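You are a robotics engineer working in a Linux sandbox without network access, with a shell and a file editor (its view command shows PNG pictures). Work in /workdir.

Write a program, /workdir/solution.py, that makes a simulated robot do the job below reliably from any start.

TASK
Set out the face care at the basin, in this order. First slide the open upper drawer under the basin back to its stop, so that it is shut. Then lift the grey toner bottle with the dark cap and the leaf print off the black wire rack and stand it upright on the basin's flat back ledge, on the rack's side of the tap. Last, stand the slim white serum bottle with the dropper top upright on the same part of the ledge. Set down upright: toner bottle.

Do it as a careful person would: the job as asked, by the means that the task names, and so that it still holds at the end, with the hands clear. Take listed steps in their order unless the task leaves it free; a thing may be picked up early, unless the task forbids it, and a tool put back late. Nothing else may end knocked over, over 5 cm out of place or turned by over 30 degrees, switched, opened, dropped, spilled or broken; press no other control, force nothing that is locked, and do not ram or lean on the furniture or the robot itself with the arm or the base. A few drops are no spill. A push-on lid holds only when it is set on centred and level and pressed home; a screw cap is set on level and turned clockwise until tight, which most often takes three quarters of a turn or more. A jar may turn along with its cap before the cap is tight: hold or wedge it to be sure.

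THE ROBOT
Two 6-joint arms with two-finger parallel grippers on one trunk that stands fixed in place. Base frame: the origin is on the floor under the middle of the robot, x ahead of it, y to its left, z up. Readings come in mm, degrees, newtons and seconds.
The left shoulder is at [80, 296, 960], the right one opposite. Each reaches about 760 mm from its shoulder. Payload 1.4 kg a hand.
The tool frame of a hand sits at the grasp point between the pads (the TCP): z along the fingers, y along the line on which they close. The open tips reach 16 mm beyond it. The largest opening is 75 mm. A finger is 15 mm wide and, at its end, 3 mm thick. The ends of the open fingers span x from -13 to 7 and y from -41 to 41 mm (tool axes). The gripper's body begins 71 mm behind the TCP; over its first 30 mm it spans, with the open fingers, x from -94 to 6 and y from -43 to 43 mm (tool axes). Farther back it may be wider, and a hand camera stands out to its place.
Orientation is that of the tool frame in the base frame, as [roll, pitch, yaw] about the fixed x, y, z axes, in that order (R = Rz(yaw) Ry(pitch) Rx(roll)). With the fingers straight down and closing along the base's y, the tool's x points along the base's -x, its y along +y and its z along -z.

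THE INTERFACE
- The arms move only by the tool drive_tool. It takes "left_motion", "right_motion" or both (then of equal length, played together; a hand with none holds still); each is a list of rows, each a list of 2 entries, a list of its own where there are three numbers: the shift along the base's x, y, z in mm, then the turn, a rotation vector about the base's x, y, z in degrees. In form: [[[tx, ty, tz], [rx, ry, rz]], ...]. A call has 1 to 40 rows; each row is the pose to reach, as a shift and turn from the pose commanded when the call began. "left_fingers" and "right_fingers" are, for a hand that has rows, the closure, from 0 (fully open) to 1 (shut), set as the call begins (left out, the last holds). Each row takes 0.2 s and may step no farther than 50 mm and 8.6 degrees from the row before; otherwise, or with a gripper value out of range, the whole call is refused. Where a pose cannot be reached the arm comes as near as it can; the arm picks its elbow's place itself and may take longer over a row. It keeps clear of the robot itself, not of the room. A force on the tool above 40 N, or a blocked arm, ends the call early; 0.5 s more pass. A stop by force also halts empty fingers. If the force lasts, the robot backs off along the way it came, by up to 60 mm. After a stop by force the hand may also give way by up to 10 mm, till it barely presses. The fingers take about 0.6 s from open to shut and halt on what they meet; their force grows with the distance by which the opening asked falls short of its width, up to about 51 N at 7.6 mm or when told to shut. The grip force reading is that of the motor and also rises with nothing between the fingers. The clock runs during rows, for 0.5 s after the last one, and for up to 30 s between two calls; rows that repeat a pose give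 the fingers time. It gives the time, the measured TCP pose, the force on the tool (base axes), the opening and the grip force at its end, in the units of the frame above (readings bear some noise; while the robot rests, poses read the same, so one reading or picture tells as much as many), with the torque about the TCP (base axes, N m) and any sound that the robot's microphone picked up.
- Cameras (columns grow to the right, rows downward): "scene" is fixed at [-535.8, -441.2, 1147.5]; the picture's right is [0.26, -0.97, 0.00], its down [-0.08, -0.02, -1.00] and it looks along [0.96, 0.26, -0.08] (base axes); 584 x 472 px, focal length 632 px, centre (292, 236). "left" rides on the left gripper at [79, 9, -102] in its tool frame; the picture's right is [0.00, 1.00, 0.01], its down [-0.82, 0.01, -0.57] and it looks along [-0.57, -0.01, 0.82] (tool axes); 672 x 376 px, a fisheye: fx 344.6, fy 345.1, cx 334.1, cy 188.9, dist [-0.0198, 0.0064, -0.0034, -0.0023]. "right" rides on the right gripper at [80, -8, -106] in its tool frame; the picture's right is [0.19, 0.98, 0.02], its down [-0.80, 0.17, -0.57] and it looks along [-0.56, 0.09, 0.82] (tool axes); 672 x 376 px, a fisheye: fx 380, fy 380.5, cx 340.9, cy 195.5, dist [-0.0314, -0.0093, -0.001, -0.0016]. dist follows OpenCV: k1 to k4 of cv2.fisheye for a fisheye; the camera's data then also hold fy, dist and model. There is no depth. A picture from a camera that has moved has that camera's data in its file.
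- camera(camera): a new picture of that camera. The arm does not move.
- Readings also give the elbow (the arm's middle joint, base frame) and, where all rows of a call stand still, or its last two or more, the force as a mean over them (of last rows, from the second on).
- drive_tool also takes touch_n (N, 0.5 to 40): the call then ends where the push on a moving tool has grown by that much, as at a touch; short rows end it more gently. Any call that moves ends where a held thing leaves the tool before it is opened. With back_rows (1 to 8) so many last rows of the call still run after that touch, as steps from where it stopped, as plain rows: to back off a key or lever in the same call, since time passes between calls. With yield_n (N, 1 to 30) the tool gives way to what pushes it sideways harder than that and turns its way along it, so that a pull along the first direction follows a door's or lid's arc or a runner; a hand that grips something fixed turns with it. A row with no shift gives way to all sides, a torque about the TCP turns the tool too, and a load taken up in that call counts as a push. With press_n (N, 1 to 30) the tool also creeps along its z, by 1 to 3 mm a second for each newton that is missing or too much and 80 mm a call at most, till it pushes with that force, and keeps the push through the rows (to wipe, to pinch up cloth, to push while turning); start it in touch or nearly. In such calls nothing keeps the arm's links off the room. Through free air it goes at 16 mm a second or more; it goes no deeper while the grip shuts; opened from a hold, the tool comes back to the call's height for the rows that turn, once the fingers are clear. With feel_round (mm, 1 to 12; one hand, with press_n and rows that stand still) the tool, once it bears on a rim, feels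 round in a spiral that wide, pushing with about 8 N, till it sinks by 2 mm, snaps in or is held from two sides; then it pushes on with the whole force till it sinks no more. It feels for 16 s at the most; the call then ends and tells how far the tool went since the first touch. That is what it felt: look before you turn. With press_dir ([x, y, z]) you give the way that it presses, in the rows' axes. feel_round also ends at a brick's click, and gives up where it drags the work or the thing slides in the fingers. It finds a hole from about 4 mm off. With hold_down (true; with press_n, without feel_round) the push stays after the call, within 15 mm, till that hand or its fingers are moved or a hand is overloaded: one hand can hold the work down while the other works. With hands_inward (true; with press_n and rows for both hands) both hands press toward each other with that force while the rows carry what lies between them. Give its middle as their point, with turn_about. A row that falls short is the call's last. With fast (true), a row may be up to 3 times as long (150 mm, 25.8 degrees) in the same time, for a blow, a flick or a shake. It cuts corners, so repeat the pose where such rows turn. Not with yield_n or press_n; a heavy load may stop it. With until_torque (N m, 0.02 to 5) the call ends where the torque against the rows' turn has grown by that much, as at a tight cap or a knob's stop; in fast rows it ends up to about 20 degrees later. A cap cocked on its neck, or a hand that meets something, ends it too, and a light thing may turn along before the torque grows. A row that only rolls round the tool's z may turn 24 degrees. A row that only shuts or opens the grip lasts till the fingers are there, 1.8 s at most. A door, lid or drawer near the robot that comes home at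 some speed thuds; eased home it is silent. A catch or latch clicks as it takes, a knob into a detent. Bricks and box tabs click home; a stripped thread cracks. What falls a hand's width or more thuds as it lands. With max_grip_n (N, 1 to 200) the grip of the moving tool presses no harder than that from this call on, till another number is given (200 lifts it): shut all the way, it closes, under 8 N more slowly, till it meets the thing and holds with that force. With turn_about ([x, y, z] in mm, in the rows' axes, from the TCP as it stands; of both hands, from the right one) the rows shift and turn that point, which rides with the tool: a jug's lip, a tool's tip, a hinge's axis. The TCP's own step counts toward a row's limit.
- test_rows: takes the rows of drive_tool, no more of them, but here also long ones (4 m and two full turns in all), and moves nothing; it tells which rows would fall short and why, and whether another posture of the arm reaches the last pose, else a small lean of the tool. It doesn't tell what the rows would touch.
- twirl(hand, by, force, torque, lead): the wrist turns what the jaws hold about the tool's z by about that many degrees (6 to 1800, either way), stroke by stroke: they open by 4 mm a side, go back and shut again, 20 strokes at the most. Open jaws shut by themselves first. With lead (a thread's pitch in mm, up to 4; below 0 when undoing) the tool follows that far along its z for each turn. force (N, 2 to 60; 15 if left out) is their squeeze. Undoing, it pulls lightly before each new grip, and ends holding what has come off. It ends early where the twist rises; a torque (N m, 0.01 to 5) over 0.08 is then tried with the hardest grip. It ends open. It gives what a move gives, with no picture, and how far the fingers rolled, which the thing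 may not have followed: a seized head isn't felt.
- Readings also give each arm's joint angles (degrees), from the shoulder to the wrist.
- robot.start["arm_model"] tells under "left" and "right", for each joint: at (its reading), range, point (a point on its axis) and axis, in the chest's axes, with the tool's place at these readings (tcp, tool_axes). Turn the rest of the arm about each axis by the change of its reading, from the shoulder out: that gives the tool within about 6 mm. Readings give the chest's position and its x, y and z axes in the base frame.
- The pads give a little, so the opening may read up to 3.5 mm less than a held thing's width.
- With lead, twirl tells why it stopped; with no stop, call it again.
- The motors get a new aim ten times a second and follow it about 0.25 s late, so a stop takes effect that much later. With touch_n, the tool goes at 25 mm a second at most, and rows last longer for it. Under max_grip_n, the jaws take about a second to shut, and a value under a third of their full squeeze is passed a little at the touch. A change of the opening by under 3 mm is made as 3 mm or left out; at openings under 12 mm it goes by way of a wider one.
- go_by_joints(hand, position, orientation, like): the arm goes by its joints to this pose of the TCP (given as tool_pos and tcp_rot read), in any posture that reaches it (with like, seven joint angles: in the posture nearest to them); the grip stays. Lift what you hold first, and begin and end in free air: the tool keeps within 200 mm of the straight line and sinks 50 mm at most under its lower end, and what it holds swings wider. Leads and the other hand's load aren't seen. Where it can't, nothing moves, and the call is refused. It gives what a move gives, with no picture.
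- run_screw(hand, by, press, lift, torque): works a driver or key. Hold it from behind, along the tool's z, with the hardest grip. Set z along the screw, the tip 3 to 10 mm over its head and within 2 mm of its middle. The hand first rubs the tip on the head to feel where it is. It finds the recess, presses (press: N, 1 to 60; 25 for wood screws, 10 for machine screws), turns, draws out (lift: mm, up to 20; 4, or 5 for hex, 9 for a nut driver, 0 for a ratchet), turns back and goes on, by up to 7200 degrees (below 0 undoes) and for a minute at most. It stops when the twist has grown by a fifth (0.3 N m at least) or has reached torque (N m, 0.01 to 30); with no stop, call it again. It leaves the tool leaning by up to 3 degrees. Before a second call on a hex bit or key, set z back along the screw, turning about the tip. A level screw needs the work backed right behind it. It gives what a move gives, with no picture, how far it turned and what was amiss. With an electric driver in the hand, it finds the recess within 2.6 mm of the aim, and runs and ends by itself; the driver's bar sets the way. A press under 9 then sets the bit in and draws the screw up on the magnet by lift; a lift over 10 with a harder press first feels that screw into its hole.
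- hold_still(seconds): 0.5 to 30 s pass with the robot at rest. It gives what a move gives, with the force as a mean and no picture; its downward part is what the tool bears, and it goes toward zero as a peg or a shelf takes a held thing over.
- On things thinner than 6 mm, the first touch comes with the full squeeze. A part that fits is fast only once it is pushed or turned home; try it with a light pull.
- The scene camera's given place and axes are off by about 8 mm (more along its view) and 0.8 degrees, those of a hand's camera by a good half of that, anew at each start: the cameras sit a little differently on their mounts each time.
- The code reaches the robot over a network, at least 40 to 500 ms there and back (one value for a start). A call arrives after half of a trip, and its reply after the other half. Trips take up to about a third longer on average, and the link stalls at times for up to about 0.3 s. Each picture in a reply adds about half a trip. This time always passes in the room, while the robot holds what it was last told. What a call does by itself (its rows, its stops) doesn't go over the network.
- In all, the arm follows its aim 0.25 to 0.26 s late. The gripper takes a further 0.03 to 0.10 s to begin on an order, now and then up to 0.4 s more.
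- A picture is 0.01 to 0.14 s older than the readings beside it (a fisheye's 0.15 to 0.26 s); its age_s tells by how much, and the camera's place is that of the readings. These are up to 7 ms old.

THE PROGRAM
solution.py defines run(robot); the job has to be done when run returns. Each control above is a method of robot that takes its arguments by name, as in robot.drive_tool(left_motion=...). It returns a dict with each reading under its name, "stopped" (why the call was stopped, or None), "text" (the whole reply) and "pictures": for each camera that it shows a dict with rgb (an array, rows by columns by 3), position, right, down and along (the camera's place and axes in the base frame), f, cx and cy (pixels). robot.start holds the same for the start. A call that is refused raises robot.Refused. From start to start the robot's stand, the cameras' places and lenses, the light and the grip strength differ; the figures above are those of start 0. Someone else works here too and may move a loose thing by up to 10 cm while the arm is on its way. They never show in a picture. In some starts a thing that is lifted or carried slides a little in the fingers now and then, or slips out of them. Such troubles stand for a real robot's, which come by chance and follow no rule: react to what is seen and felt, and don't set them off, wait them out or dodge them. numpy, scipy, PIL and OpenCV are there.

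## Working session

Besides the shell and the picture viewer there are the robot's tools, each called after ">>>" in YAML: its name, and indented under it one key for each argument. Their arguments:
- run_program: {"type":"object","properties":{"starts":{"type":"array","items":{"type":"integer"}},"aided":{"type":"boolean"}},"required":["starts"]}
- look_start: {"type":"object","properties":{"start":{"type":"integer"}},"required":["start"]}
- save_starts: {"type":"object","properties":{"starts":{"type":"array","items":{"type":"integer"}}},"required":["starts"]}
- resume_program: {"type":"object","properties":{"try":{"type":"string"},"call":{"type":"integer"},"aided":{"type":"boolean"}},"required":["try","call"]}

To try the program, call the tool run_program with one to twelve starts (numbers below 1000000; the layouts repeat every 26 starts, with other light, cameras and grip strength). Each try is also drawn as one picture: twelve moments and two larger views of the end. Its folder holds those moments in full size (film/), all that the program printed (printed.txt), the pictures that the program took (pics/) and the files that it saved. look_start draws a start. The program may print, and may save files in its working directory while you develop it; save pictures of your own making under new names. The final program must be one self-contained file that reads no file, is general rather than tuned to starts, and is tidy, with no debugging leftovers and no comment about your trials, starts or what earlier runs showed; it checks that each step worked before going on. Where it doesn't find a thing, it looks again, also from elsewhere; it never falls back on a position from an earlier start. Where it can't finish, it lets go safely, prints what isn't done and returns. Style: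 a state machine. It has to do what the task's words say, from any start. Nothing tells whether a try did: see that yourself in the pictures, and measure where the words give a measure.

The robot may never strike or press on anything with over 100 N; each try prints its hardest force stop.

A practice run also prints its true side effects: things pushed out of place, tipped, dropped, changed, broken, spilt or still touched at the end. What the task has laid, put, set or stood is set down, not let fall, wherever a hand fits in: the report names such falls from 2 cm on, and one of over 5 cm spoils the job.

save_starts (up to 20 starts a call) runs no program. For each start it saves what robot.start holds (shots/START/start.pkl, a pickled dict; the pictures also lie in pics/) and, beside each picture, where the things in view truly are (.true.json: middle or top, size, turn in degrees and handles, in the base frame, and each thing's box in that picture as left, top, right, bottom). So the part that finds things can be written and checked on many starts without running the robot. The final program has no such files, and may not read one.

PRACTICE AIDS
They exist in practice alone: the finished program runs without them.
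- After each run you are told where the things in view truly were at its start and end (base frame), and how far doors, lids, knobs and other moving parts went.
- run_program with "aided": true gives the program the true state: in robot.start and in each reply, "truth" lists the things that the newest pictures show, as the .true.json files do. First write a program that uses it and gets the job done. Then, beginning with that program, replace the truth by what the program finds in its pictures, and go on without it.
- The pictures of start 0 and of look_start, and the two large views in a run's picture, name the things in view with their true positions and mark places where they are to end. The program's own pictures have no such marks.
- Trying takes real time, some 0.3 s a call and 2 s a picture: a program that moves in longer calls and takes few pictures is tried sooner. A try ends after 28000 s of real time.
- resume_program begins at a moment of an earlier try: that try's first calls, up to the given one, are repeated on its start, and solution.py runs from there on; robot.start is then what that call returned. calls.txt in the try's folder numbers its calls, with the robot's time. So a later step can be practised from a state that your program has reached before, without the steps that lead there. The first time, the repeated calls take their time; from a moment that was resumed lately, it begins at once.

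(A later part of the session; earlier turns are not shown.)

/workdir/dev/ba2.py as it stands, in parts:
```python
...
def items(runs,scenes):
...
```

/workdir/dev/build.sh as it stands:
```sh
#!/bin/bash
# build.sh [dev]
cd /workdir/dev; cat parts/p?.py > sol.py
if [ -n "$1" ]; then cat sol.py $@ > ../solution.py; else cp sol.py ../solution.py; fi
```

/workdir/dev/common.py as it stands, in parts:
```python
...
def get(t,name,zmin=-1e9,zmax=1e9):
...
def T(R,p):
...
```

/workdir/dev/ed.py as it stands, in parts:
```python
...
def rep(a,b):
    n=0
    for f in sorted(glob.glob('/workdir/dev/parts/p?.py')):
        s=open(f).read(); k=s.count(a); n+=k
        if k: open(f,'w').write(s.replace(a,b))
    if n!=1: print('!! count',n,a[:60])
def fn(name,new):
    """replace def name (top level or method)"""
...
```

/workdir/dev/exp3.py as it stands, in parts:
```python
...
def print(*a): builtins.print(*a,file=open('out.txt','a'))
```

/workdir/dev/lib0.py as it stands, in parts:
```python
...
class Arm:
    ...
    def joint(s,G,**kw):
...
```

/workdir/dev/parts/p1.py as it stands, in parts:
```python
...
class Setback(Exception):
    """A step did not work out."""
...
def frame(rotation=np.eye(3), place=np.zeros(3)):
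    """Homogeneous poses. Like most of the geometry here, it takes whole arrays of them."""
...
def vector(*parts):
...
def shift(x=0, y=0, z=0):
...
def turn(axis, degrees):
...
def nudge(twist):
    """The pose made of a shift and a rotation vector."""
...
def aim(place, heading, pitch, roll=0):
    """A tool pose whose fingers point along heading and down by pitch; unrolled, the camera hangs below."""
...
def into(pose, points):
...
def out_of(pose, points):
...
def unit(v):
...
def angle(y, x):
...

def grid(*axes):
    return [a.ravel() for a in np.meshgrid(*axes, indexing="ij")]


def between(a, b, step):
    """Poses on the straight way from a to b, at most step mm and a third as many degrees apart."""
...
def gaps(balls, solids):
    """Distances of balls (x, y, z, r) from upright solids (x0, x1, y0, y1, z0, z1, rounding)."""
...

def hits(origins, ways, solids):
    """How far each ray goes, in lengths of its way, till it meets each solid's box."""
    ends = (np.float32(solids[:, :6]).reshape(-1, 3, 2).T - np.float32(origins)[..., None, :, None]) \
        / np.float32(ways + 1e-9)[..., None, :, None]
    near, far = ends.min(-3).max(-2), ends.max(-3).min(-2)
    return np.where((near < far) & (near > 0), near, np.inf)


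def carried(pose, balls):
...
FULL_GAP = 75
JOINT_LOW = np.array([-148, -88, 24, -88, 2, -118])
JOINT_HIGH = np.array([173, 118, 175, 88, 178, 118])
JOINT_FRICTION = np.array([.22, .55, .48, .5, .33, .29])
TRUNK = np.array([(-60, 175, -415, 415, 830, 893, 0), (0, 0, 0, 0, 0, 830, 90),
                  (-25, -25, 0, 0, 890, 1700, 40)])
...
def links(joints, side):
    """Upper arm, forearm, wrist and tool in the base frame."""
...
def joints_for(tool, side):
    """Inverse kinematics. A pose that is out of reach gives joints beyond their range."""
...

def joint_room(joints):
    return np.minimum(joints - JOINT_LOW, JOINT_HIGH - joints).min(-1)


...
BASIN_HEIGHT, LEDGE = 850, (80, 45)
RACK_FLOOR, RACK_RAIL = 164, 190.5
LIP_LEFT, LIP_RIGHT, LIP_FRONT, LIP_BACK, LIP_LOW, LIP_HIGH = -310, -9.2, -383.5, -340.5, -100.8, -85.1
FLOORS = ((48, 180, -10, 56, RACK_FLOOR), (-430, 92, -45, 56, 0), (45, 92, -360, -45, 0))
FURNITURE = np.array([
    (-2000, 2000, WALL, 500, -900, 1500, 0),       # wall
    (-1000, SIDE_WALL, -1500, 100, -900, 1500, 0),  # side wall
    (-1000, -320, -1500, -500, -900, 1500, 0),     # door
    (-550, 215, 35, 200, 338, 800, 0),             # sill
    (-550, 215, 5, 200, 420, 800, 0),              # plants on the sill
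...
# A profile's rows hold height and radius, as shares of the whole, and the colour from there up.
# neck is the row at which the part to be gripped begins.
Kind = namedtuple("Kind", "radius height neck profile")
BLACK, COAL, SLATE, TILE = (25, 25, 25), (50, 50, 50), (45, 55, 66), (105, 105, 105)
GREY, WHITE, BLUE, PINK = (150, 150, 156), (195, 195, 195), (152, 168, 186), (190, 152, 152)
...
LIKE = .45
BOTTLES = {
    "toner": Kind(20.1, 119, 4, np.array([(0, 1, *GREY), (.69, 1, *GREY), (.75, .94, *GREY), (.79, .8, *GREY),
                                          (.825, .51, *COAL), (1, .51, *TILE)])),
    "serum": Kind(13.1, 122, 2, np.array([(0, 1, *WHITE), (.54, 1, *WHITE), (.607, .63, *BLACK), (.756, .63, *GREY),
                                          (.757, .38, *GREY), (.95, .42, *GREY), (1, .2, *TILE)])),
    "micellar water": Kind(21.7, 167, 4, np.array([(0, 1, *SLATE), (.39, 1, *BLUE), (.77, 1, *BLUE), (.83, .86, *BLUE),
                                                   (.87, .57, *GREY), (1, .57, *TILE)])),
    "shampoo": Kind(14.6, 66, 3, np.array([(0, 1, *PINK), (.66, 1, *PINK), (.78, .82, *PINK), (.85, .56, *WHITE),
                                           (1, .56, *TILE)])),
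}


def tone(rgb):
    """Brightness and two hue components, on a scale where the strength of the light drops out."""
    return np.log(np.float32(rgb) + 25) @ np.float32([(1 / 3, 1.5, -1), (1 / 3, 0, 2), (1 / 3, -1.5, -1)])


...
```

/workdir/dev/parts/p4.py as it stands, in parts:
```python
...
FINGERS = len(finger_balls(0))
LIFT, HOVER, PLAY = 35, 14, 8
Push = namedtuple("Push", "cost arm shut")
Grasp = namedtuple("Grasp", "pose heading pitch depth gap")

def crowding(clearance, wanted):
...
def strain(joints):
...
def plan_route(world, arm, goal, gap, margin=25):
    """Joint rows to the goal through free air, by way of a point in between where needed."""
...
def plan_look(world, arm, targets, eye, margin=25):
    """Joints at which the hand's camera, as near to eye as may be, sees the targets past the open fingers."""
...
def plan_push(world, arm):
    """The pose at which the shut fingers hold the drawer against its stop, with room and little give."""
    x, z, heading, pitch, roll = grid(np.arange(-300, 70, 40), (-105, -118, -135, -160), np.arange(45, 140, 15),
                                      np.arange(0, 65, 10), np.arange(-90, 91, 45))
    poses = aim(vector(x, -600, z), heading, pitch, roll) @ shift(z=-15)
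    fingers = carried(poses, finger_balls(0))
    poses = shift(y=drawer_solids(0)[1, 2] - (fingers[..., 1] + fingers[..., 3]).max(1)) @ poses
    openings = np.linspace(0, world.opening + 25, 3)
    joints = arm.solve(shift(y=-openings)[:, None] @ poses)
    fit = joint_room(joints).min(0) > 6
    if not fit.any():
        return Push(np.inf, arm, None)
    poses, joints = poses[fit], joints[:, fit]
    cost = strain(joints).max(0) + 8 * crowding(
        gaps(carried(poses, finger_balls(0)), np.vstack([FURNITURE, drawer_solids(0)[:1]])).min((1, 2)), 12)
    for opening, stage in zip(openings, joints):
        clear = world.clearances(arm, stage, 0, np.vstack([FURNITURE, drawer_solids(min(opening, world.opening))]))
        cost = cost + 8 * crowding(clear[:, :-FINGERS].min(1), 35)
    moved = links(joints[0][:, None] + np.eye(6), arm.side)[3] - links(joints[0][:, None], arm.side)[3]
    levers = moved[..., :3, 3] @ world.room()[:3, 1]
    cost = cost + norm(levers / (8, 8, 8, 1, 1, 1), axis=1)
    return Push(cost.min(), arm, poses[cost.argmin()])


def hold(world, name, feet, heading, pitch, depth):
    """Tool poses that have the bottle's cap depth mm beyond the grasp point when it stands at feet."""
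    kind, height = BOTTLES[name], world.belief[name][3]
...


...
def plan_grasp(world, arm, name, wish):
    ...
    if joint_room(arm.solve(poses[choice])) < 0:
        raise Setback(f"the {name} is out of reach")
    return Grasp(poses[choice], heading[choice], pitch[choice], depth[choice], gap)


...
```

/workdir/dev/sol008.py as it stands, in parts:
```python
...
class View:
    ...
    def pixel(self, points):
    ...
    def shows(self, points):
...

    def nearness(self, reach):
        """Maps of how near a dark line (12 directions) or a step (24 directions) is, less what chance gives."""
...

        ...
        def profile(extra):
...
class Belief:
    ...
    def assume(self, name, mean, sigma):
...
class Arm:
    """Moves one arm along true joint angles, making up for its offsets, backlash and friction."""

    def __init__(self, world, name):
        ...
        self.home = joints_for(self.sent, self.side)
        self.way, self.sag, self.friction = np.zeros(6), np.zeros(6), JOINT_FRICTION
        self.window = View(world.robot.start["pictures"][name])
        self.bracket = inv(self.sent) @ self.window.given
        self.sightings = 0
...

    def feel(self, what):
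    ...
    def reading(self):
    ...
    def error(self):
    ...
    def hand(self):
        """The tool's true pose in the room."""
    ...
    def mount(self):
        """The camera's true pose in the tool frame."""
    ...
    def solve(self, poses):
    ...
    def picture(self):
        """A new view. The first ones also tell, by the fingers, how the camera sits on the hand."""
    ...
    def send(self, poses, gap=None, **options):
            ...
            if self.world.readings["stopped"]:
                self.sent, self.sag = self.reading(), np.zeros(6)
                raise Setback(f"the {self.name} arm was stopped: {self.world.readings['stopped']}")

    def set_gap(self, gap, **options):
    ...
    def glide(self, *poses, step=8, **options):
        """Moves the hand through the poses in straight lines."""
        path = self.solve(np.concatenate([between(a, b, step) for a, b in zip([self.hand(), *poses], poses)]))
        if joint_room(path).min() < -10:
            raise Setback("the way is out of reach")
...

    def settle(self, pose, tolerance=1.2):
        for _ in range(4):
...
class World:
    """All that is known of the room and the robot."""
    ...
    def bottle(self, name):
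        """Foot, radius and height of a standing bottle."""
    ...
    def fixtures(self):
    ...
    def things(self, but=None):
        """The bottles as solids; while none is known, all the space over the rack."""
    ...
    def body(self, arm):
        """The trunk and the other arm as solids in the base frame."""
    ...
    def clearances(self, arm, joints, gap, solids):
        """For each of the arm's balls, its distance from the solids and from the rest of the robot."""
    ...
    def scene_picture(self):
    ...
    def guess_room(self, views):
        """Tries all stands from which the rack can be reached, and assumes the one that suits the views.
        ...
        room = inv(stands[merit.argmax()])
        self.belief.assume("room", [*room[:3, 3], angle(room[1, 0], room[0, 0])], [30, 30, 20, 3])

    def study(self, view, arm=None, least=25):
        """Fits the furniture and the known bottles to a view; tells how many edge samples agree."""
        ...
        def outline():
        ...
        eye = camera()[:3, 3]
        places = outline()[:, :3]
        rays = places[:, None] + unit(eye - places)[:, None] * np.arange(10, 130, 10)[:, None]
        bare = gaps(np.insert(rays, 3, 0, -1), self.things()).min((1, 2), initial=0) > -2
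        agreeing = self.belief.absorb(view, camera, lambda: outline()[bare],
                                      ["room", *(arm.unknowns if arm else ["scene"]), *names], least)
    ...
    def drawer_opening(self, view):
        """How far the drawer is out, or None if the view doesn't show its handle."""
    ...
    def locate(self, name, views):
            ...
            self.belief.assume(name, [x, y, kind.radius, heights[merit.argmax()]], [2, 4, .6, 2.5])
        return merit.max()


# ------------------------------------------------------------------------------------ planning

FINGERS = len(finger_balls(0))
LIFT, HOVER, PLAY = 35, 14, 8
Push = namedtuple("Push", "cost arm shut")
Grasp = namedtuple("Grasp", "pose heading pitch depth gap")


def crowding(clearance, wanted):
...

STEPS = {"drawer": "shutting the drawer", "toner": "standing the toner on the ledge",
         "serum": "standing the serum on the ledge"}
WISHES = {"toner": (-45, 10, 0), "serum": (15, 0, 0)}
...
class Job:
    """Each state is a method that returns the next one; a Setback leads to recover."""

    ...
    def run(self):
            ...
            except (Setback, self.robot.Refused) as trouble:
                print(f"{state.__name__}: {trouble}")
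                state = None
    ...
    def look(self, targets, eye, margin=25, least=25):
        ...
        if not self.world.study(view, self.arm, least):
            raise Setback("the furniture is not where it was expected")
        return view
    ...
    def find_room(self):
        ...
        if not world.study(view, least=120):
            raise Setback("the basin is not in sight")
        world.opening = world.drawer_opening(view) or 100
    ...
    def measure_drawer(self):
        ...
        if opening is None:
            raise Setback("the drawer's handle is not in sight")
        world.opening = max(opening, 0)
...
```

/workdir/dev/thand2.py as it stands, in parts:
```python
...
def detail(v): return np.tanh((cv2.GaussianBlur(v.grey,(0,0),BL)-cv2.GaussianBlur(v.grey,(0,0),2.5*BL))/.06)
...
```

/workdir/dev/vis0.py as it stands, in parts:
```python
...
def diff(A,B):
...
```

View /tmp/a.png

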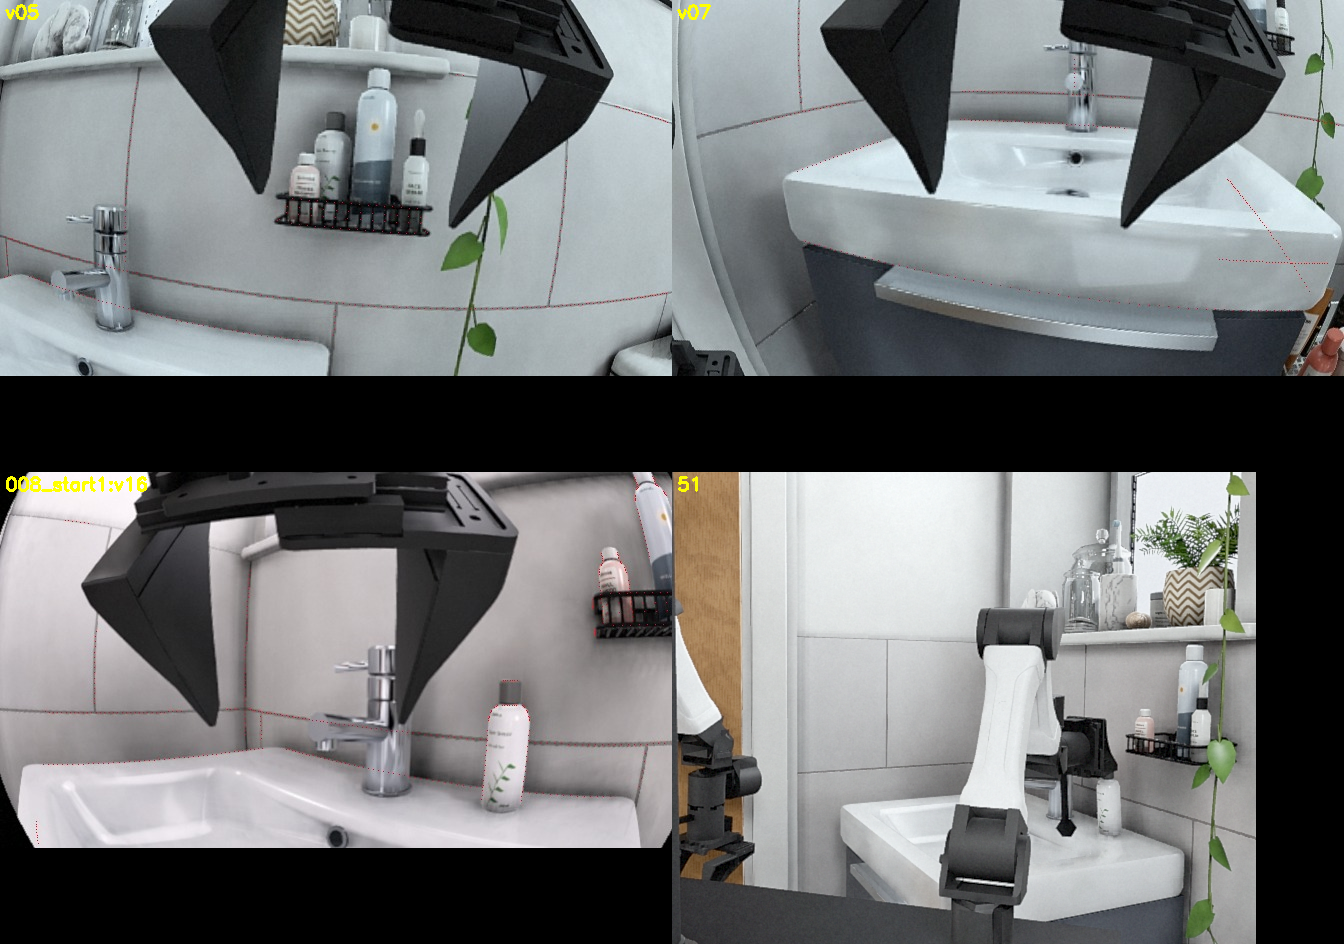

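```bash
cd /workdir/dev && cp -r parts parts008 && python - <<'E'
from ed import *
rep('''JOINT_FRICTION = np.array([.22, .55, .48, .5, .33, .29])
''','''JOINT_FRICTION = np.array([.21, .6, .45, .33, .33, .28])
JOINT_GIVE = np.array([0, .046, .046, .35, .55, 0])
''')
rep('''def grid(*axes):''','''def heading_of(way):
    return angle(way[1], way[0])


def grid(*axes):''')
rep('''def joint_room(joints):''','''def levers(joints, side):
    """How far, along each axis of the base, the tool moves for a degree of each joint."""
    joints = joints[..., None, :]
    return (links(joints + np.eye(6), side)[3] - links(joints, side)[3])[..., :3, 3]


def joint_room(joints):''')
rep('''# neck is the row at which the part to be gripped begins.
Kind = namedtuple("Kind", "radius height neck profile")''','''# neck is the row at which the cap begins; weight is in newtons.
Kind = namedtuple("Kind", "radius height weight neck profile")''')
s=open('parts/p1.py').read(); i=s.index('BOTTLES = {'); j=s.index('def tone')
s=s[:i]+'''BOTTLES = {
    "micellar water": Kind(21.7, 167, 2, 4, np.array([
        (0, 1, *SLATE), (.39, 1, *BLUE), (.77, 1, *BLUE), (.83, .86, *BLUE), (.87, .57, *GREY), (1, .57, *TILE)])),
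    "shampoo": Kind(14.6, 66, .4, 3, np.array([
        (0, 1, *PINK), (.66, 1, *PINK), (.78, .82, *PINK), (.85, .56, *WHITE), (1, .56, *TILE)])),
    "serum": Kind(13.1, 122, .45, 2, np.array([
        (0, 1, *WHITE), (.54, 1, *WHITE), (.607, .63, *BLACK), (.756, .63, *GREY), (.757, .38, *GREY),
        (.95, .42, *GREY), (1, .2, *TILE)])),
    "toner": Kind(20.1, 119, 1.3, 4, np.array([
        (0, 1, *GREY), (.69, 1, *GREY), (.75, .94, *GREY), (.79, .8, *GREY), (.825, .53, *COAL), (1, .53, *TILE)])),
}


'''+s[j:]
open('parts/p1.py','w').write(s)
rep('''    def nearness(self, reach):''','''    def detail(self, blur):
        """The fine pattern, with the shading taken out."""
        return np.tanh((cv2.GaussianBlur(self.grey, (0, 0), blur) - cv2.GaussianBlur(self.grey, (0, 0), 2.5 * blur)) / .06)

    def nearness(self, reach):''')
rep('''        self.way, self.sag, self.friction = np.zeros(6), np.zeros(6), JOINT_FRICTION
''','''        self.way, self.sag, self.bearing = np.zeros((3, 6))
        self.weight = 0
''')
rep('''making up for its offsets, backlash and friction."""''','''making up for its offsets, backlash, friction and load."""''')
rep('''                self.sent, self.sag = self.reading(), np.zeros(6)
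''','''                self.sent, (self.sag, self.bearing) = self.reading(), np.zeros((2, 6))
''')
fn('follow(','''
    def relax(self):
        """Stays where it is, without pressing or bearing anything."""
        self.weight, self.bearing = 0, np.zeros(6)
        self.send([links(joints_for(self.reading(), self.side) + self.sag, self.side)[3]])

    def follow(self, path, gap=None, insist=.4):
        """Leads each joint by its friction and load. A share of what it then lacks is added to later moves."""
        start = at = self.joints()
        order, orders = joints_for(self.sent, self.side) - self.bearing, []
        for goal in path:
            going = np.abs(goal - at) > np.where((goal - at) * self.way > 0, .03, JOINT_FRICTION / 3)
            self.way, at = np.where(going, np.sign(goal - at), self.way), np.where(going, goal, at)
            friction = JOINT_FRICTION * np.interp(np.abs(goal - start), (1, 5), (.85, 1.1))
            order = np.where(going, goal - self.error() + self.sag + self.way * friction, order)
            self.bearing = JOINT_GIVE * self.weight * levers(goal, self.side)[:, 2]
            orders.append(np.clip(order + self.bearing, JOINT_LOW - JOINT_SPARE, JOINT_HIGH + JOINT_SPARE))
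        self.send(links(np.array(orders), self.side)[3], gap)
        self.sag = self.sag + insist * (at - self.joints()) * (orders[-1] == order + self.bearing)
''')
rep('''JOINT_FRICTION = np.array''','''JOINT_SPARE = np.array([1.5, 1.5, 5, 1.5, 1.5, 1.5])
JOINT_FRICTION = np.array''')
rep('''        if joint_room(path).min() < -10:''','''        if joint_room(path).min() < -8:''')
rep('''    def settle(self, pose, tolerance=1.2):''','''    def settle(self, pose, tolerance=1.3):''')
rep('''[*room[:3, 3], angle(room[1, 0], room[0, 0])]''','''[*room[:3, 3], heading_of(room[:, 0])]''')
rep('''        places = outline()[:, :3]
        rays = places[:, None] + unit(eye - places)[:, None] * np.arange(10, 130, 10)[:, None]
        bare = gaps(np.insert(rays, 3, 0, -1), self.things()).min((1, 2), initial=0) > -2
''','''        bare = sight_gaps(outline()[:, :3], eye, self.things()) > -2
''')
rep('''def hits(origins''','''def sight_gaps(places, eye, solids):
    """How widely the lines of sight pass the solids that stand just before the places."""
    rays = places[:, None] + unit(eye - places)[:, None] * np.arange(8, 130, 6)[:, None]
    return gaps(np.insert(rays, 3, 0, -1), solids).min((1, 2), initial=99)


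def hits(origins''')
fn('locate(','''
    def looks_like(self, name, view):
        """How much the view shows the bottle where it is believed to stand, and the share of it in view."""
        foot, _, height = self.bottle(name)
        feet = foot + self.random.normal(size=(200, 3))
        values, shares = view.likeness(BOTTLES[name], frame(place=feet), np.full(200, height), 2)
        return values.max(), shares.mean()

    def locate(self, name, views):
        """Searches all free flat places for the standing bottle, and keeps it if it is there."""
        kind, taken = BOTTLES[name], self.things() if self.floors else np.zeros((0, 7))
        feet = np.vstack([vector(*grid(np.arange(x0, x1, 3), np.arange(y0, y1, 5), [z])) for x0, x1, y0, y1, z in FLOORS])
        feet = feet[gaps(np.insert(feet + 30 * Z, 3, kind.radius, 1), taken).min(1, initial=0) > -8]
        heights = np.full(len(feet), kind.height)
        merit = self.likeness(name, feet, heights, views, 4)
        for spread, span in ((3, 3), (1.5, 2), (.7, 1.5)):
            picks = self.random.choice(np.argsort(-merit)[:25], 2000)
            change = spread * self.random.normal(size=(2000, 3))
            feet, heights = feet[picks] + change * (1, 1, 0), heights[picks] + change[:, 2]
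            merit = self.likeness(name, feet, heights, views, span) - 8 * (heights / kind.height - 1) ** 2
        if merit.max() > LIKE:
            x, y, self.floors[name] = feet[merit.argmax()]
            self.belief.assume(name, [x, y, kind.radius, heights[merit.argmax()]], [2, 4, .6, 2.5])
        return merit.max()


class Load:
    """A bottle in the fingers. Its print tells, from picture to picture, how it slides in them."""

    def __init__(self, arm, name, grasp):
        self.arm, self.name, self.grasp = arm, name, grasp
        foot, radius, height = arm.world.bottle(name)
        self.origin = shift(*foot) @ turn("z", heading_of(arm.hand()[:, 2]))
        self.seat = inv(arm.hand()) @ self.origin @ shift(z=grasp.level)
        self.seat[1, 3] = 0
        self.slip = np.zeros(6)
        level, way = arm.world.random.uniform((.15, -.8), (.95, .8), (1500, 2)).T
        girth = radius * np.interp(level, *BOTTLES[name].profile.T[:2])
        self.skin = np.float32(vector(-girth * np.cos(way), girth * np.sin(way), level * height))
        self.remember(arm.picture())

    def grip(self, slip=None):
        """The pose of the bottle's foot in the tool frame; its x points the way of the fingers."""
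        return self.seat @ nudge(self.slip if slip is None else slip) @ shift(z=-self.grasp.level)

    def foot(self):
        return self.arm.hand() @ self.grip()

    def tool_at(self, feet):
        return feet @ inv(self.grip())

    def reserve(self):
        """How much farther it can slide before the fingers lose it."""
        return self.grasp.reserve + self.slip[2]

    def remember(self, view):
        camera, foot = self.arm.hand() @ self.arm.mount(), self.foot()
        places = out_of(foot, self.skin)
        bare = sight_gaps(places, camera[:3, 3], np.vstack([FURNITURE, self.arm.world.things(but=self.name)])) > 3
        bare &= view.shows(into(camera, places)) > 0
        self.view, self.marks, self.cells = view, self.skin[bare], view.cells(view.pixel(into(camera, places[bare])))

    def track(self, view):
        random, sigma, best = self.arm.world.random, np.array([1.5, .5, 12, 1, 3, 2]), np.zeros((1, 6))
        for spread, blur in ((1, 4), (.4, 2.5), (.2, 1.5), (.1, 1.5)):
            tries = np.vstack([best, random.choice(best, 800) + spread * sigma * random.normal(size=(800, 6))])
            tries = tries[tries[:, 2] < 4]
            cells = view.cells(view.pixel(out_of(np.float32(inv(self.arm.mount()) @ self.grip(self.slip + tries)), self.marks)))
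            seen = view.free[cells]
            fit = (unit(view.detail(blur)[cells] * seen) * unit(self.view.detail(blur)[self.cells] * seen)).sum(1)
            best = tries[np.argsort(.015 * ((tries / sigma) ** 2).sum(1) - fit)[:15]]
        if fit.max() > .3:
            self.slip = self.slip + best[0]
            self.remember(view)
        return fit.max()
''')
rep('''    moved = links(joints[0][:, None] + np.eye(6), arm.side)[3] - links(joints[0][:, None], arm.side)[3]
    levers = moved[..., :3, 3] @ world.room()[:3, 1]
    cost = cost + norm(levers / (8, 8, 8, 1, 1, 1), axis=1)
''','''    cost = cost + norm(levers(joints[0], arm.side) @ world.room()[:3, 1] / (8, 8, 8, 1, 1, 1), axis=1)
''')
rep('''LIFT, HOVER, PLAY = 35, 14, 8''','''STANDOFF, PLAY, LIFT, HOVER, SLIDE = 80, 8, 38, 22, 15''')
rep('''"pose heading pitch depth gap"''','''"cost level width reserve heading pitch depth"''')
s=open('parts/p4.py').read(); s=s[:s.index('def hold(')]+'''def hold(feet, level, heading, pitch, depth):
    """Tool poses that have a bottle at feet depth mm beyond the grasp point, at that level."""
    return aim(feet + vector(0, 0, level), heading, pitch) @ shift(2, 0, -depth)


def bottle_balls(world, name):
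    kind, (_, _, radius, height) = BOTTLES[name], world.belief[name]
    levels, ways = np.linspace(radius, height - 8, 9), np.arange(8) * np.pi / 4
    girths = np.minimum(radius * np.interp(levels / height, *kind.profile.T[:2]), height - levels)
    return np.vstack([vector(0, 0, levels, girths), vector((radius - 3) * np.cos(ways), (radius - 3) * np.sin(ways), 3, 3)])


def plan_spot(world, arm, name, level, pitch):
    """Cost and foot pose for standing the bottle on the ledge when it is held at that level and pitch."""
    radius = world.belief[name][2]
    x, y, heading = grid(*(np.linspace(-1, 1, n) * (half - radius - 7) for half, n in zip(LEDGE, (13, 5))),
                         np.arange(50, 175, 8))
    feet = vector(x, y, 0)
    joints = arm.solve(hold(feet, level + np.array([[0], [HOVER]]), heading, pitch, 5))
    others = world.things(but=name)
    beside = gaps(vector(x, y, 30, radius), others).min(1, initial=99)
    cost = strain(joints).max(0) + norm(feet - WISHES[name], axis=1) / 100 + 10 * crowding(beside, 25)
    best = np.argsort(cost)[:200]
    clear = world.clearances(arm, joints[0, best], 2 * radius + PLAY, np.vstack([world.fixtures(), others])).min(1)
    cost = cost[best] + 8 * crowding(clear, 16)
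    choice = best[cost.argmin()]
    return cost.min(), shift(*feet[choice]) @ turn("z", heading[choice])


def plan_grasp(world, arm, name, foot):
    """The grasp, on the body or on the cap, that keeps clear, bears a slide and lets the bottle be set down."""
    kind, (_, _, radius, height) = BOTTLES[name], world.belief[name]
    borders, widths = kind.profile[:, 0] * height, kind.profile[:, 1] * 2 * radius
    heading, pitch, depth = grid(np.arange(44, 180, 3), np.arange(-12, 43, 3), (3, 8))
    pitches, grasps = np.arange(-12, 43, 6), []
    for row, level in ((0, max(44, borders[1] - 34)), (0, borders[1] - 18), (kind.neck, borders[kind.neck] + 10.5)):
        reserve = borders[row + 1] - level + 9
        poses = hold(foot, level, heading, pitch, depth)
        joints = arm.solve(np.array([poses, poses @ shift(z=-15), poses @ shift(z=-35), shift(z=LIFT) @ poses]))
        cost = np.interp(pitch, pitches, [plan_spot(world, arm, name, level, each)[0] for each in pitches])
        cost += strain(joints).max(0) + strain(arm.solve(poses @ shift(z=-STANDOFF))).clip(0, 4) / 4
        cost += 12 * crowding(reserve, 42) + (depth / widths[row] * 2) ** 2 + abs(pitch - 20) / 80
        best = np.argsort(cost)[:500]
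        cost, joints = cost[best], joints[:, best].reshape(-1, 6)
        for solids, weight in ((world.fixtures(), 8), (world.things(but=name), 2.5)):
            clear = world.clearances(arm, joints, widths[row] + PLAY, solids)
            clear[:, :-FINGERS] /= 2
            cost += weight * crowding(clear.min(1).reshape(4, -1).min(0), 7)
        choice = best[cost.argmin()]
        if joint_room(arm.solve(poses[choice])) > 0:
            grasps.append(Grasp(cost.min(), level, widths[row], reserve, heading[choice], pitch[choice], depth[choice]))
    return min(grasps, default=None)


def plan_elbow_room(world, name):
    """A place close by on the same floor, as far as may be from the bottle's tall neighbours."""
    foot, radius, height = world.bottle(name)
    feet = foot + vector(*grid(np.arange(-24, 25, 2), np.arange(-24, 25, 2), [0]))
    others = world.things(but=name)
    ways = np.insert(np.linspace(foot, feet, 4, axis=1) + Z * (radius + 6), 3, radius, -1)
    clear = gaps(ways, np.vstack([FURNITURE, others])).min(-1)
    room = gaps(np.insert(feet + Z * height, 3, radius, -1), others).min(-1, initial=99)
    cost = 4 * crowding(clear[:, -1], 6) + (clear[:, 0] - clear.min(1)) + 4 * crowding(room, 28) + norm(feet - foot, axis=1) / 80
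    return feet[cost.argmin()]


def plan_carry(world, load, spot):
    """Poses of the bottle's foot from where it is to just over the spot: up, across, down and in."""
    arm, foot = load.arm, load.foot()
    first, last = np.r_[foot[:3, 3], heading_of(foot[:, 0])], np.r_[spot[:3, 3] + Z * HOVER, heading_of(spot[:, 0])]
    solids, balls = np.vstack([world.fixtures(), world.things(but=load.name)]), bottle_balls(world, load.name)
    slid = balls[-8:] - (0, 0, SLIDE, 0)

    def feet_at(points):
        return frame(place=points[..., :3]) @ turn("z", points[..., 3])

    def judge(ways, whole):
        feet = feet_at(np.linspace(ways[:, :-1], ways[:, 1:], 9, axis=2)[:, :, :-1].reshape(len(ways), -1, 4))
        joints = arm.solve(load.tool_at(feet))
        cost = 4 * crowding(gaps(carried(feet, balls), solids).min((-1, -2)), 12) + strain(joints) / 2
        cost += 1.5 * crowding(gaps(carried(feet, slid), solids).min((-1, -2)).clip(0), 8)
        if whole:
            clear = world.clearances(arm, joints.reshape(-1, 6), arm.gap, solids).min(1)
            cost += 2 * crowding(clear, 12).reshape(cost.shape)
        lengths = np.repeat(norm(np.diff(ways, axis=1), axis=-1), 8, 1) / 8
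        return cost.max(1) + ((cost + .15) * lengths).sum(1) / 40

    count = 600
    bearing, distance, lift = world.random.uniform((0, 15, 30), (2 * np.pi, 110, 52), (count, 3)).T
    ways = np.tile([first, first, last, last, last], (count, 1, 1))
    ways[:, 1] += vector(distance * np.cos(bearing), distance * np.sin(bearing), 0, world.random.normal(0, 12, count))
    ways[:, 2:4] += world.random.normal(size=(count, 1, 4)) * (25, 25, 0, 10)
    ways[:, :3, 2] = first[2] + lift[:, None]
    best = ways[np.argsort(np.concatenate([judge(part, False) for part in np.split(ways, 6)]))[:40]]
    free = np.array([(0, 0, .6, 0), *[(1, 1, 1, 1)] * 3, (0, 0, 0, 0)])
    for spread in (14, 10, 7, 5, 4, 3):
        change = spread * free * world.random.normal(size=(80, 5, 4)) * world.random.integers(2, size=(80, 5, 1))
        ways = np.concatenate([best, world.random.choice(best, 80) + change])
        best = ways[np.argsort(judge(ways, True))[:5]]
    return feet_at(best[0])


'''
open('parts/p4.py','w').write(s)
rep('''Push = namedtuple(''','''WISHES = {"toner": (-45, 8, 0), "serum": (15, 0, 0)}
Push = namedtuple(''')
E
cat > parts/p5.py <<'E'
# --------------------------------------------------------------------------- the state machine

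STEPS = {"drawer": "shutting the drawer", "toner": "standing the toner on the ledge",
         "serum": "standing the serum on the ledge"}
SHUT_WITHIN, PUSH_LIMIT, LEAST_RESERVE, SETBACKS = 4, 34, 14, 8


def block(xs, ys, zs):
    return vector(*grid(np.linspace(*xs, 7), np.linspace(*ys, 2), np.linspace(*zs, 4)))


# What is to be seen, and two places to see it from.
RACK_SIGHT = block((45, 185), (-10, 55), (165, 310)), (220, -260, 230), (20, -270, 230)
LEDGE_SIGHT = block((-90, 90), (-40, 40), (0, 130)), (40, -280, 110), (190, -240, 120)


class Job:
    """Each state is a method that returns the next one; a Setback leads to recover."""

    def __init__(self, robot):
        self.robot, self.world = robot, World(robot)
        self.todo, self.setbacks = list(STEPS), 0
        self.restart = self.find_room
        self.arm = self.lifter = self.grasp = self.load = self.way = self.spot = None
        self.pushed, self.edged = False, set()

    def run(self):
        state = self.restart
        while state and self.setbacks < SETBACKS + 4:
            try:
                state = state()
            except (Setback, self.robot.Refused) as trouble:
                print(f"{state.__name__}: {trouble}")
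                self.setbacks += 1
                state = self.recover
        print("Not done: " + ", ".join(STEPS[step] for step in self.todo) if self.todo else "The job is done.")

    def travel(self, joints, gap=FULL_GAP, margin=25):
        if gap < self.arm.gap - 3:
            self.arm.set_gap(gap)
        self.arm.follow(plan_route(self.world, self.arm, joints, gap, margin), gap)

    def look(self, targets, eye, margin=25, least=25):
        """Looks from near eye; the more has gone wrong, the farther afield."""
        eye = eye + 25 * min(self.setbacks, 2) * self.world.random.normal(size=3)
        self.travel(plan_look(self.world, self.arm, targets, eye, margin), margin=margin)
        view = self.arm.picture()
        if not self.world.study(view, self.arm, least):
            raise Setback("the furniture is not where it was expected")
        return view

    def search(self, targets, *eyes):
        views = [self.look(targets, eye) for eye in eyes]
        for name in BOTTLES:
            if name not in self.world.floors:
                self.world.locate(name, views)
        self.world.study(views[-1], self.arm)

    def use(self, arm):
        if self.arm not in (None, arm):
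            self.travel(self.arm.home)
        self.arm = arm

    def withdraw(self):
        """Draws the hand back along the fingers, as far as the arm can follow."""
        poses = self.arm.hand() @ shift(z=-np.arange(0, STANDOFF + 1, 10))
        joints = self.arm.solve(poses)
        clear = self.world.clearances(self.arm, joints, self.arm.gap, self.world.fixtures()).min(1)
        fit = (joint_room(joints) > min(0, joint_room(joints[0]) - 1)) & (clear > min(4, clear[0] - 2))
        self.arm.glide(poses[fit.cumprod() > 0][-1])

    def stands_on_ledge(self, name):
        if self.world.floors.get(name) != 0:
            return False
        foot, radius, _ = self.world.bottle(name)
        return (np.abs(foot[:2]) + radius - 3 < LEDGE).all()

    def watch_load(self):
        """Makes sure that the bottle is still held, and sees how it sits."""
        if self.arm.gap < 6:
            raise Setback(f"the {self.load.name} has left the fingers")
        view = self.arm.picture()
        self.load.track(view)
        return view

    def find_room(self):
        world = self.world
        for arm in world.arms if self.setbacks else ():
            arm.send([arm.sent @ turn("z", 25 * (-1) ** self.setbacks)])
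        view = world.scene_picture()
        world.guess_room([view] + [arm.picture() for arm in world.arms])
        if not world.study(view, least=120):
            raise Setback("the basin is not in sight")
        opening = world.drawer_opening(view)
        world.opening = 100 if opening is None else opening
        self.lifter = world.arms[int(world.room()[1, 3] > 0)]
        self.use(self.lifter)
        self.look(block((-200, 150), (0, 60), (0, 190)), (100, -400, 200), 45, 120)
        return self.measure_drawer

    def measure_drawer(self):
        world, self.restart = self.world, self.measure_drawer
        pushed, self.pushed = self.pushed, False
        if not pushed:
            push = min((plan_push(world, arm) for arm in world.arms), key=lambda p: p.cost + (p.arm is not self.arm))
            if push.arm is not self.arm:
                self.use(push.arm)
                self.look(block((-300, 100), (-100, 60), (0, 190)), (-100, -480, 170), 45, 120)
        view = self.look(block((LIP_LEFT, LIP_RIGHT), (LIP_FRONT - world.opening - 20, -330), (-100, 0)), (-100, -600, 120))
        opening = world.drawer_opening(view)
        if opening is None:
            raise Setback("the drawer's handle is not in sight")
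        world.opening = opening
        if opening <= SHUT_WITHIN:
            self.todo.remove("drawer")
            return self.find_bottles
        if pushed:
            raise Setback(f"the drawer is still {opening:.0f} mm out")
        return self.push_drawer

    def push_drawer(self):
        world, arm = self.world, self.arm
        shut = plan_push(world, arm).shut
        if shut is None:
            raise Setback("the drawer is out of reach")
        self.travel(arm.solve(shift(y=-world.opening - 25) @ shut), gap=0)
        sag, out = arm.sag, world.opening + 25
        for _ in range(40):
            arm.glide(shift(y=np.clip(out / 4, 6, 14) - out) @ shut, step=4, insist=.8)
            before, out = out, shut[1, 3] - arm.hand()[1, 3]
            if out < -4 or (out < 6 and before - out < 1.5) or norm(arm.feel("force")) > PUSH_LIMIT:
                break
        arm.sag, world.opening, self.pushed = sag, max(out, 0), True
        arm.glide(shift(y=-out - 60) @ shut)
        return self.measure_drawer

    def find_bottles(self):
        world, self.restart = self.world, self.find_bottles
        self.use(self.lifter)
        views = [self.look(RACK_SIGHT[0], eye) for eye in RACK_SIGHT[1:]]
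        world.survey(views, RACK_FLOOR)
        if len(world.floors) < len(BOTTLES) or world.floors[self.todo[0]] == 0:
            world.survey([self.look(LEDGE_SIGHT[0], eye) for eye in LEDGE_SIGHT[1:]], 0)
        for name in self.todo[:1] if self.setbacks else BOTTLES:
            if name not in world.floors:
                raise Setback(f"the {name} is not seen standing anywhere")
        return self.check_ledge if self.stands_on_ledge(self.todo[0]) else self.approach

    def approach(self):
        world, arm, name = self.world, self.arm, self.todo[0]
        self.grasp = grasp = plan_grasp(world, arm, name, world.bottle(name)[0])
        if not grasp:
            raise Setback(f"the {name} is out of reach")

        def target(back):
            return hold(world.bottle(name)[0], grasp.level, grasp.heading, grasp.pitch, grasp.depth + back)

        far = next((back for back in range(STANDOFF, 45, -10) if joint_room(arm.solve(target(back))) > 1), 45)
        self.travel(arm.solve(target(far)), grasp.width + PLAY)
        for back in (far, 40, 20, 0):
            arm.settle(target(back), 1.5 + back / 30)
            view = arm.picture()
            world.study(view, arm)
            for other in world.floors if back == far and not self.setbacks else [name]:
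                likeness, share = world.looks_like(other, view)
                if likeness < LIKE / 2 and share > (.3 if other == name else .9):
                    raise Setback(f"the {other} is no longer where it was")
        arm.settle(target(0))
        return self.grip

    def grip(self):
        world, arm, name = self.world, self.arm, self.todo[0]
        arm.set_gap(0)
        if not -4 < arm.gap - self.grasp.width < 3:
            raise Setback(f"the {name} is not squarely in the fingers")
        self.load = Load(arm, name, self.grasp)
        arm.weight = BOTTLES[name].weight
        if name not in self.edged and self.grasp.level > world.bottle(name)[2] * .6:
            self.edged.add(name)
            place = plan_elbow_room(world, name)
            better = plan_grasp(world, arm, name, place)
            if better and better.reserve > self.grasp.reserve + 5 and better.cost < self.grasp.cost:
                self.spot = frame(self.load.origin[:3, :3], place)
                return self.edge_aside
        return self.lift

    def edge_aside(self):
        """Only the cap could be had: moves the bottle clear of its neighbours, to take it by the body."""
        self.arm.glide(*self.load.tool_at(shift(z=7) @ np.array([self.load.foot(), self.spot])), step=4)
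        return self.set_down

    def lift(self):
        world, arm, load = self.world, self.arm, self.load
        self.spot = plan_spot(world, arm, load.name, load.grasp.level, load.grasp.pitch)[1]
        top, *self.way = plan_carry(world, load, self.spot)
        arm.glide(load.tool_at(top))
        self.watch_load()
        if load.reserve() < LEAST_RESERVE and self.setbacks < SETBACKS - 2 and norm((top - load.origin)[:2, 3]) < 5:
            print(f"lift: the {load.name} has slid in the fingers and is put back for a new grip")
            self.spot, self.setbacks = load.origin, self.setbacks + 1
            return self.set_down
        arm.settle(load.tool_at(top), 6)
        return self.carry

    def carry(self):
        self.arm.glide(*self.load.tool_at(np.array(self.way)), step=10)
        return self.set_down

    def set_down(self):
        world, arm, load = self.world, self.arm, self.load
        world.floors.pop(load.name, None)
        world.study(self.watch_load(), arm)
        above = shift(z=6) @ load.tool_at(self.spot)
        arm.settle(above, 2.5)
        start = arm.hand()[2, 3]
        for depth in range(7, 35, 3):
            arm.glide(shift(z=start - above[2, 3] - depth) @ above, step=3, insist=0)
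            if depth - (start - arm.hand()[2, 3]) > (5 if load.foot()[2, 3] < self.spot[2, 3] + 3 else 12):
                break
        else:
            raise Setback(f"nothing bears the {load.name}")
        return self.release

    def release(self):
        world, arm, name = self.world, self.arm, self.load.name
        arm.relax()
        world.floors[name] = self.spot[2, 3]
        world.belief.assume(name, [*self.load.foot()[:2, 3], *world.belief[name][2:]], [2.5, 2.5, .3, 1])
        self.load = None
        arm.set_gap(arm.gap + PLAY)
        self.withdraw()
        return self.check_ledge if world.floors[name] == 0 else self.find_bottles

    def check_ledge(self):
        world, step = self.world, self.todo[0]
        view = self.look(*LEDGE_SIGHT[:2])
        if any(floor == 0 and world.looks_like(name, view)[0] < LIKE for name, floor in world.floors.items()):
            world.survey([view, self.look(*LEDGE_SIGHT[::2])], 0)
        self.todo = [name for name in WISHES if not self.stands_on_ledge(name)]
        if step in self.todo:
            raise Setback(f"the {step} is not standing on the ledge")
        return self.find_bottles if self.todo else None

    def recover(self):
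        """A held bottle is taken on to the ledge. An empty hand backs off, and the step begins anew."""
        arm = self.arm
        if self.load and arm.gap > 6:
            self.watch_load()
            return self.lift
        if self.load:
            self.world.floors.pop(self.load.name, None)
            self.load = None
        if arm:
            arm.relax()
            if self.grasp and arm.gap < self.grasp.width + PLAY - 3:
                arm.set_gap(max(arm.gap, self.grasp.width) + PLAY)
            if arm.gap < FULL_GAP - 5:
                self.withdraw()
        return self.restart if self.setbacks < SETBACKS else None


def run(robot):
    Job(robot).run()
E
python - <<'E'
import sys; sys.path.insert(0,'/workdir/dev')
from ed import *
fn('search(','')
rep('''        return merit.max()


class Load:''','''        return merit.max()

    def survey(self, views, floor):
        """Forgets what stood on that floor, and looks in the views for all bottles whose place is unknown."""
        self.floors = {name: level for name, level in self.floors.items() if level != floor}
        for name in BOTTLES:
            if name not in self.floors:
                self.locate(name, views)


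class Load:''')
E
./build.sh && cat > tplan2.py <<'E'
from tplan import *
class FL(Load):
    def remember(s,v): pass
    def foot(s): return s.origin
for s in map(int,sys.argv[1:]):
    w=world(s); w.opening=0; a=w.arms[0]; a.picture=lambda:None; out=[s]; t0=time.time()
    for n in ('toner','serum'):
        def show(g):
            P=hold(w.bottle(n)[0],g.level,g.heading,g.pitch,g.depth); J=a.solve(np.array([P@shift(z=-b) for b in range(0,81,5)]))
            return P,'%.1f l%d h%d p%d c%d,%d'%(g.cost,g.level,g.heading,g.pitch,w.clearances(a,J,g.width+8,w.things(n)).min(),w.clearances(a,J,g.width+8,w.fixtures()).min())
        g=plan_grasp(w,a,n,w.bottle(n)[0]); P,t=show(g); out+=['|',t]
        if g.level>70:
            pl=plan_elbow_room(w,n); b=plan_grasp(w,a,n,pl)
            if b and b.reserve>g.reserve+5 and b.cost<g.cost:
                out.append((pl-w.bottle(n)[0])[:2].astype(int)); w.belief.mean[w.belief.slots[n][:2]]=pl[:2]; g=b; P,t=show(g); out.append(t)
        a.hand=lambda:P; L=FL(a,n,g); del a.hand; w.readings=dict(w.readings,right_finger_gap=g.width)
        cost,spot=plan_spot(w,a,n,g.level,g.pitch); W=plan_carry(w,L,spot); Q=np.concatenate([between(x,y,4) for x,y in zip(W,W[1:])]); so=np.vstack([w.fixtures(),w.things(n)]); J=a.solve(L.tool_at(np.r_[Q,[spot]]))
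        out.append('> %d,%d h%d lift%d b%d a%d j%d'%(*spot[:2,3],heading_of(spot[:,0]),W[0,2,3]-164,gaps(carried(Q,bottle_balls(w,n)),so).min(),w.clearances(a,J,g.width,so).min(),joint_room(J).min()))
        w.belief.mean[w.belief.slots[n][:2]]=spot[:2,3]; w.floors[n]=0
    print(*out,flush=True)
E
export OMP_NUM_THREADS=1; time (python tplan2.py $(seq 0 2 25) & python tplan2.py $(seq 1 2 25); wait) | sort -n
```

```text
0 | 4.8 l108 h77 p0 c4,10 [-20   0] 0.2 l48 h86 p24 c9,11 > -43,8 h74 lift46 b7 a17 j22 | 1.1 l44 h74 p12 c7,7 > 30,-25 h138 lift51 b14 a2 j27
1 | 7.0 l110 h74 p0 c2,9 [-20   0] 0.2 l49 h83 p24 c9,13 > -44,9 h82 lift45 b7 a15 j35 | 2.3 l44 h89 p6 c2,9 > 29,-12 h146 lift54 b10 a-4 j12
2 | 5.6 l107 h74 p0 c2,14 [-20   0] 2.7 l63 h92 p18 c4,16 > -43,8 h98 lift39 b6 a10 j6 | 1.9 l44 h89 p3 c3,8 > 29,0 h146 lift47 b12 a-4 j21
3 | 9.0 l107 h89 p0 c-1,19 > -44,9 h106 lift41 b5 a3 j12 | 2.3 l44 h89 p0 c3,7 > 30,0 h146 lift61 b12 a0 j24
4 | 7.7 l108 h86 p0 c0,19 > -44,0 h114 lift40 b4 a7 j8 | 2.1 l44 h77 p12 c5,7 > 30,-25 h138 lift54 b15 a2 j17
5 | 6.3 l107 h77 p0 c1,10 [-20   0] 1.8 l62 h83 p24 c8,14 > -44,9 h98 lift46 b7 a9 j30 | 1.7 l44 h92 p6 c5,9 > 29,-12 h146 lift49 b12 a-4 j14
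6 | 5.3 l111 h80 p0 c3,16 [-18   2] 4.1 l66 h95 p18 c1,14 > -44,9 h106 lift40 b4 a8 j6 | 1.1 l44 h74 p6 c6,8 > 20,-12 h146 lift57 b15 a-5 j26
7 | 5.3 l106 h77 p0 c1,11 [-18   0] 1.0 l46 h80 p24 c9,9 > -43,8 h106 lift49 b8 a10 j32 | 1.5 l44 h74 p12 c8,7 > 30,-25 h138 lift50 b18 a2 j25
8 | 11.1 l109 h92 p0 c-4,19 > -43,8 h106 lift42 b2 a0 j7 | 3.6 l44 h71 p6 c1,9 > 20,-12 h146 lift52 b10 a-4 j30
9 | 26.7 l111 h101 p-12 c-8,9 [-20   0] 12.4 l50 h110 p0 c-8,11 > 26,9 h146 lift37 b3 a-6 j1 | 4.0 l44 h89 p9 c5,9 > 60,-25 h130 lift54 b13 a9 j34
10 | 8.5 l110 h74 p0 c0,10 > -44,9 h106 lift27 b7 a5 j17 | 1.8 l44 h80 p3 c4,8 > 40,0 h146 lift60 b13 a-4 j19
11 | 6.2 l104 h77 p0 c0,10 [-20   0] 0.9 l44 h83 p24 c7,8 > -43,8 h90 lift45 b6 a12 j27 | 1.7 l44 h80 p6 c5,8 > 29,-12 h146 lift53 b14 a-5 j18
12 | 6.2 l104 h74 p0 c0,10 [-20   0] 0.7 l44 h83 p24 c7,8 > -43,8 h90 lift45 b7 a9 j21 | 4.1 l44 h68 p12 c0,9 > 30,-25 h138 lift53 b10 a5 j24
13 | 6.1 l107 h71 p0 c1,14 [-20   0] 3.4 l63 h92 p18 c3,17 > -43,8 h106 lift38 b6 a4 j6 | 2.2 l44 h74 p12 c3,7 > 29,-24 h138 lift56 b15 a1 j32
14 | 7.8 l107 h89 p0 c0,19 > -43,8 h106 lift38 b5 a2 j6 | 1.4 l44 h68 p12 c7,7 > 29,-24 h138 lift48 b17 a1 j26
15 | 9.2 l107 h83 p6 c-1,11 [-20   0] 1.8 l63 h83 p24 c7,14 > -44,9 h106 lift45 b7 a9 j27 | 4.1 l44 h80 p6 c0,8 > 19,0 h146 lift45 b8 a-8 j15
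16 | 6.6 l106 h80 p3 c0,11 [-20   2] 3.5 l62 h95 p18 c2,14 > -44,9 h106 lift39 b6 a9 j7 | 2.4 l44 h77 p12 c3,8 > 29,-24 h138 lift48 b11 a4 j17
17 | 15.3 l106 h98 p0 c-6,17 > -44,0 h114 lift39 b-1 a1 j7 | 2.0 l44 h92 p3 c4,8 > 39,0 h146 lift49 b12 a-4 j33
18 | 5.9 l111 h74 p-6 c2,14 > -43,8 h106 lift31 b5 a8 j20 | 4.5 l44 h92 p0 c0,7 > 39,0 h146 lift50 b7 a0 j17
19 | 35.2 l107 h107 p-6 c-14,13 [-22   0] 15.4 l47 h110 p0 c-7,8 > 17,0 h154 lift38 b2 a-3 j5 | 8.1 l44 h89 p3 c-2,8 > 60,-25 h138 lift55 b8 a3 j34
20 | 6.8 l66 h65 p18 c-2,7 > -44,9 h82 lift39 b5 a2 j25 | 3.1 l44 h80 p6 c2,8 > 30,-12 h146 lift43 b10 a-4 j18
21 | 5.0 l110 h86 p0 c3,16 [-22   0] 2.2 l65 h101 p18 c6,12 > -53,9 h114 lift44 b6 a7 j8 | 2.3 l44 h89 p0 c4,7 > 39,0 h146 lift44 b10 a0 j16
22 | 7.3 l110 h80 p0 c1,12 [-20   2] 0.7 l49 h83 p24 c8,13 > -44,9 h90 lift43 b7 a13 j25 | 1.4 l44 h92 p6 c7,9 > 30,-12 h146 lift46 b13 a-4 j17
23 | 5.3 l105 h74 p6 c3,14 [-18   0] 1.8 l61 h83 p24 c6,14 > -43,8 h90 lift46 b7 a11 j18 | 0.9 l44 h65 p12 c7,7 > 29,-24 h138 lift50 b13 a1 j36
24 | 4.7 l104 h83 p3 c5,10 [-18   0] 1.5 l44 h89 p27 c5,8 > -44,9 h90 lift49 b7 a11 j27 | 2.5 l44 h89 p6 c2,9 > 19,-12 h154 lift50 b10 a-8 j13
25 | 7.0 l109 h74 p0 c1,10 [-22   2] 1.6 l48 h83 p24 c8,12 > -44,9 h74 lift44 b7 a9 j15 | 3.9 l44 h89 p3 c0,8 > 29,0 h146 lift52 b9 a-4 j13
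real	0m59.002s
user	1m51.883s
sys	0m4.032s
```

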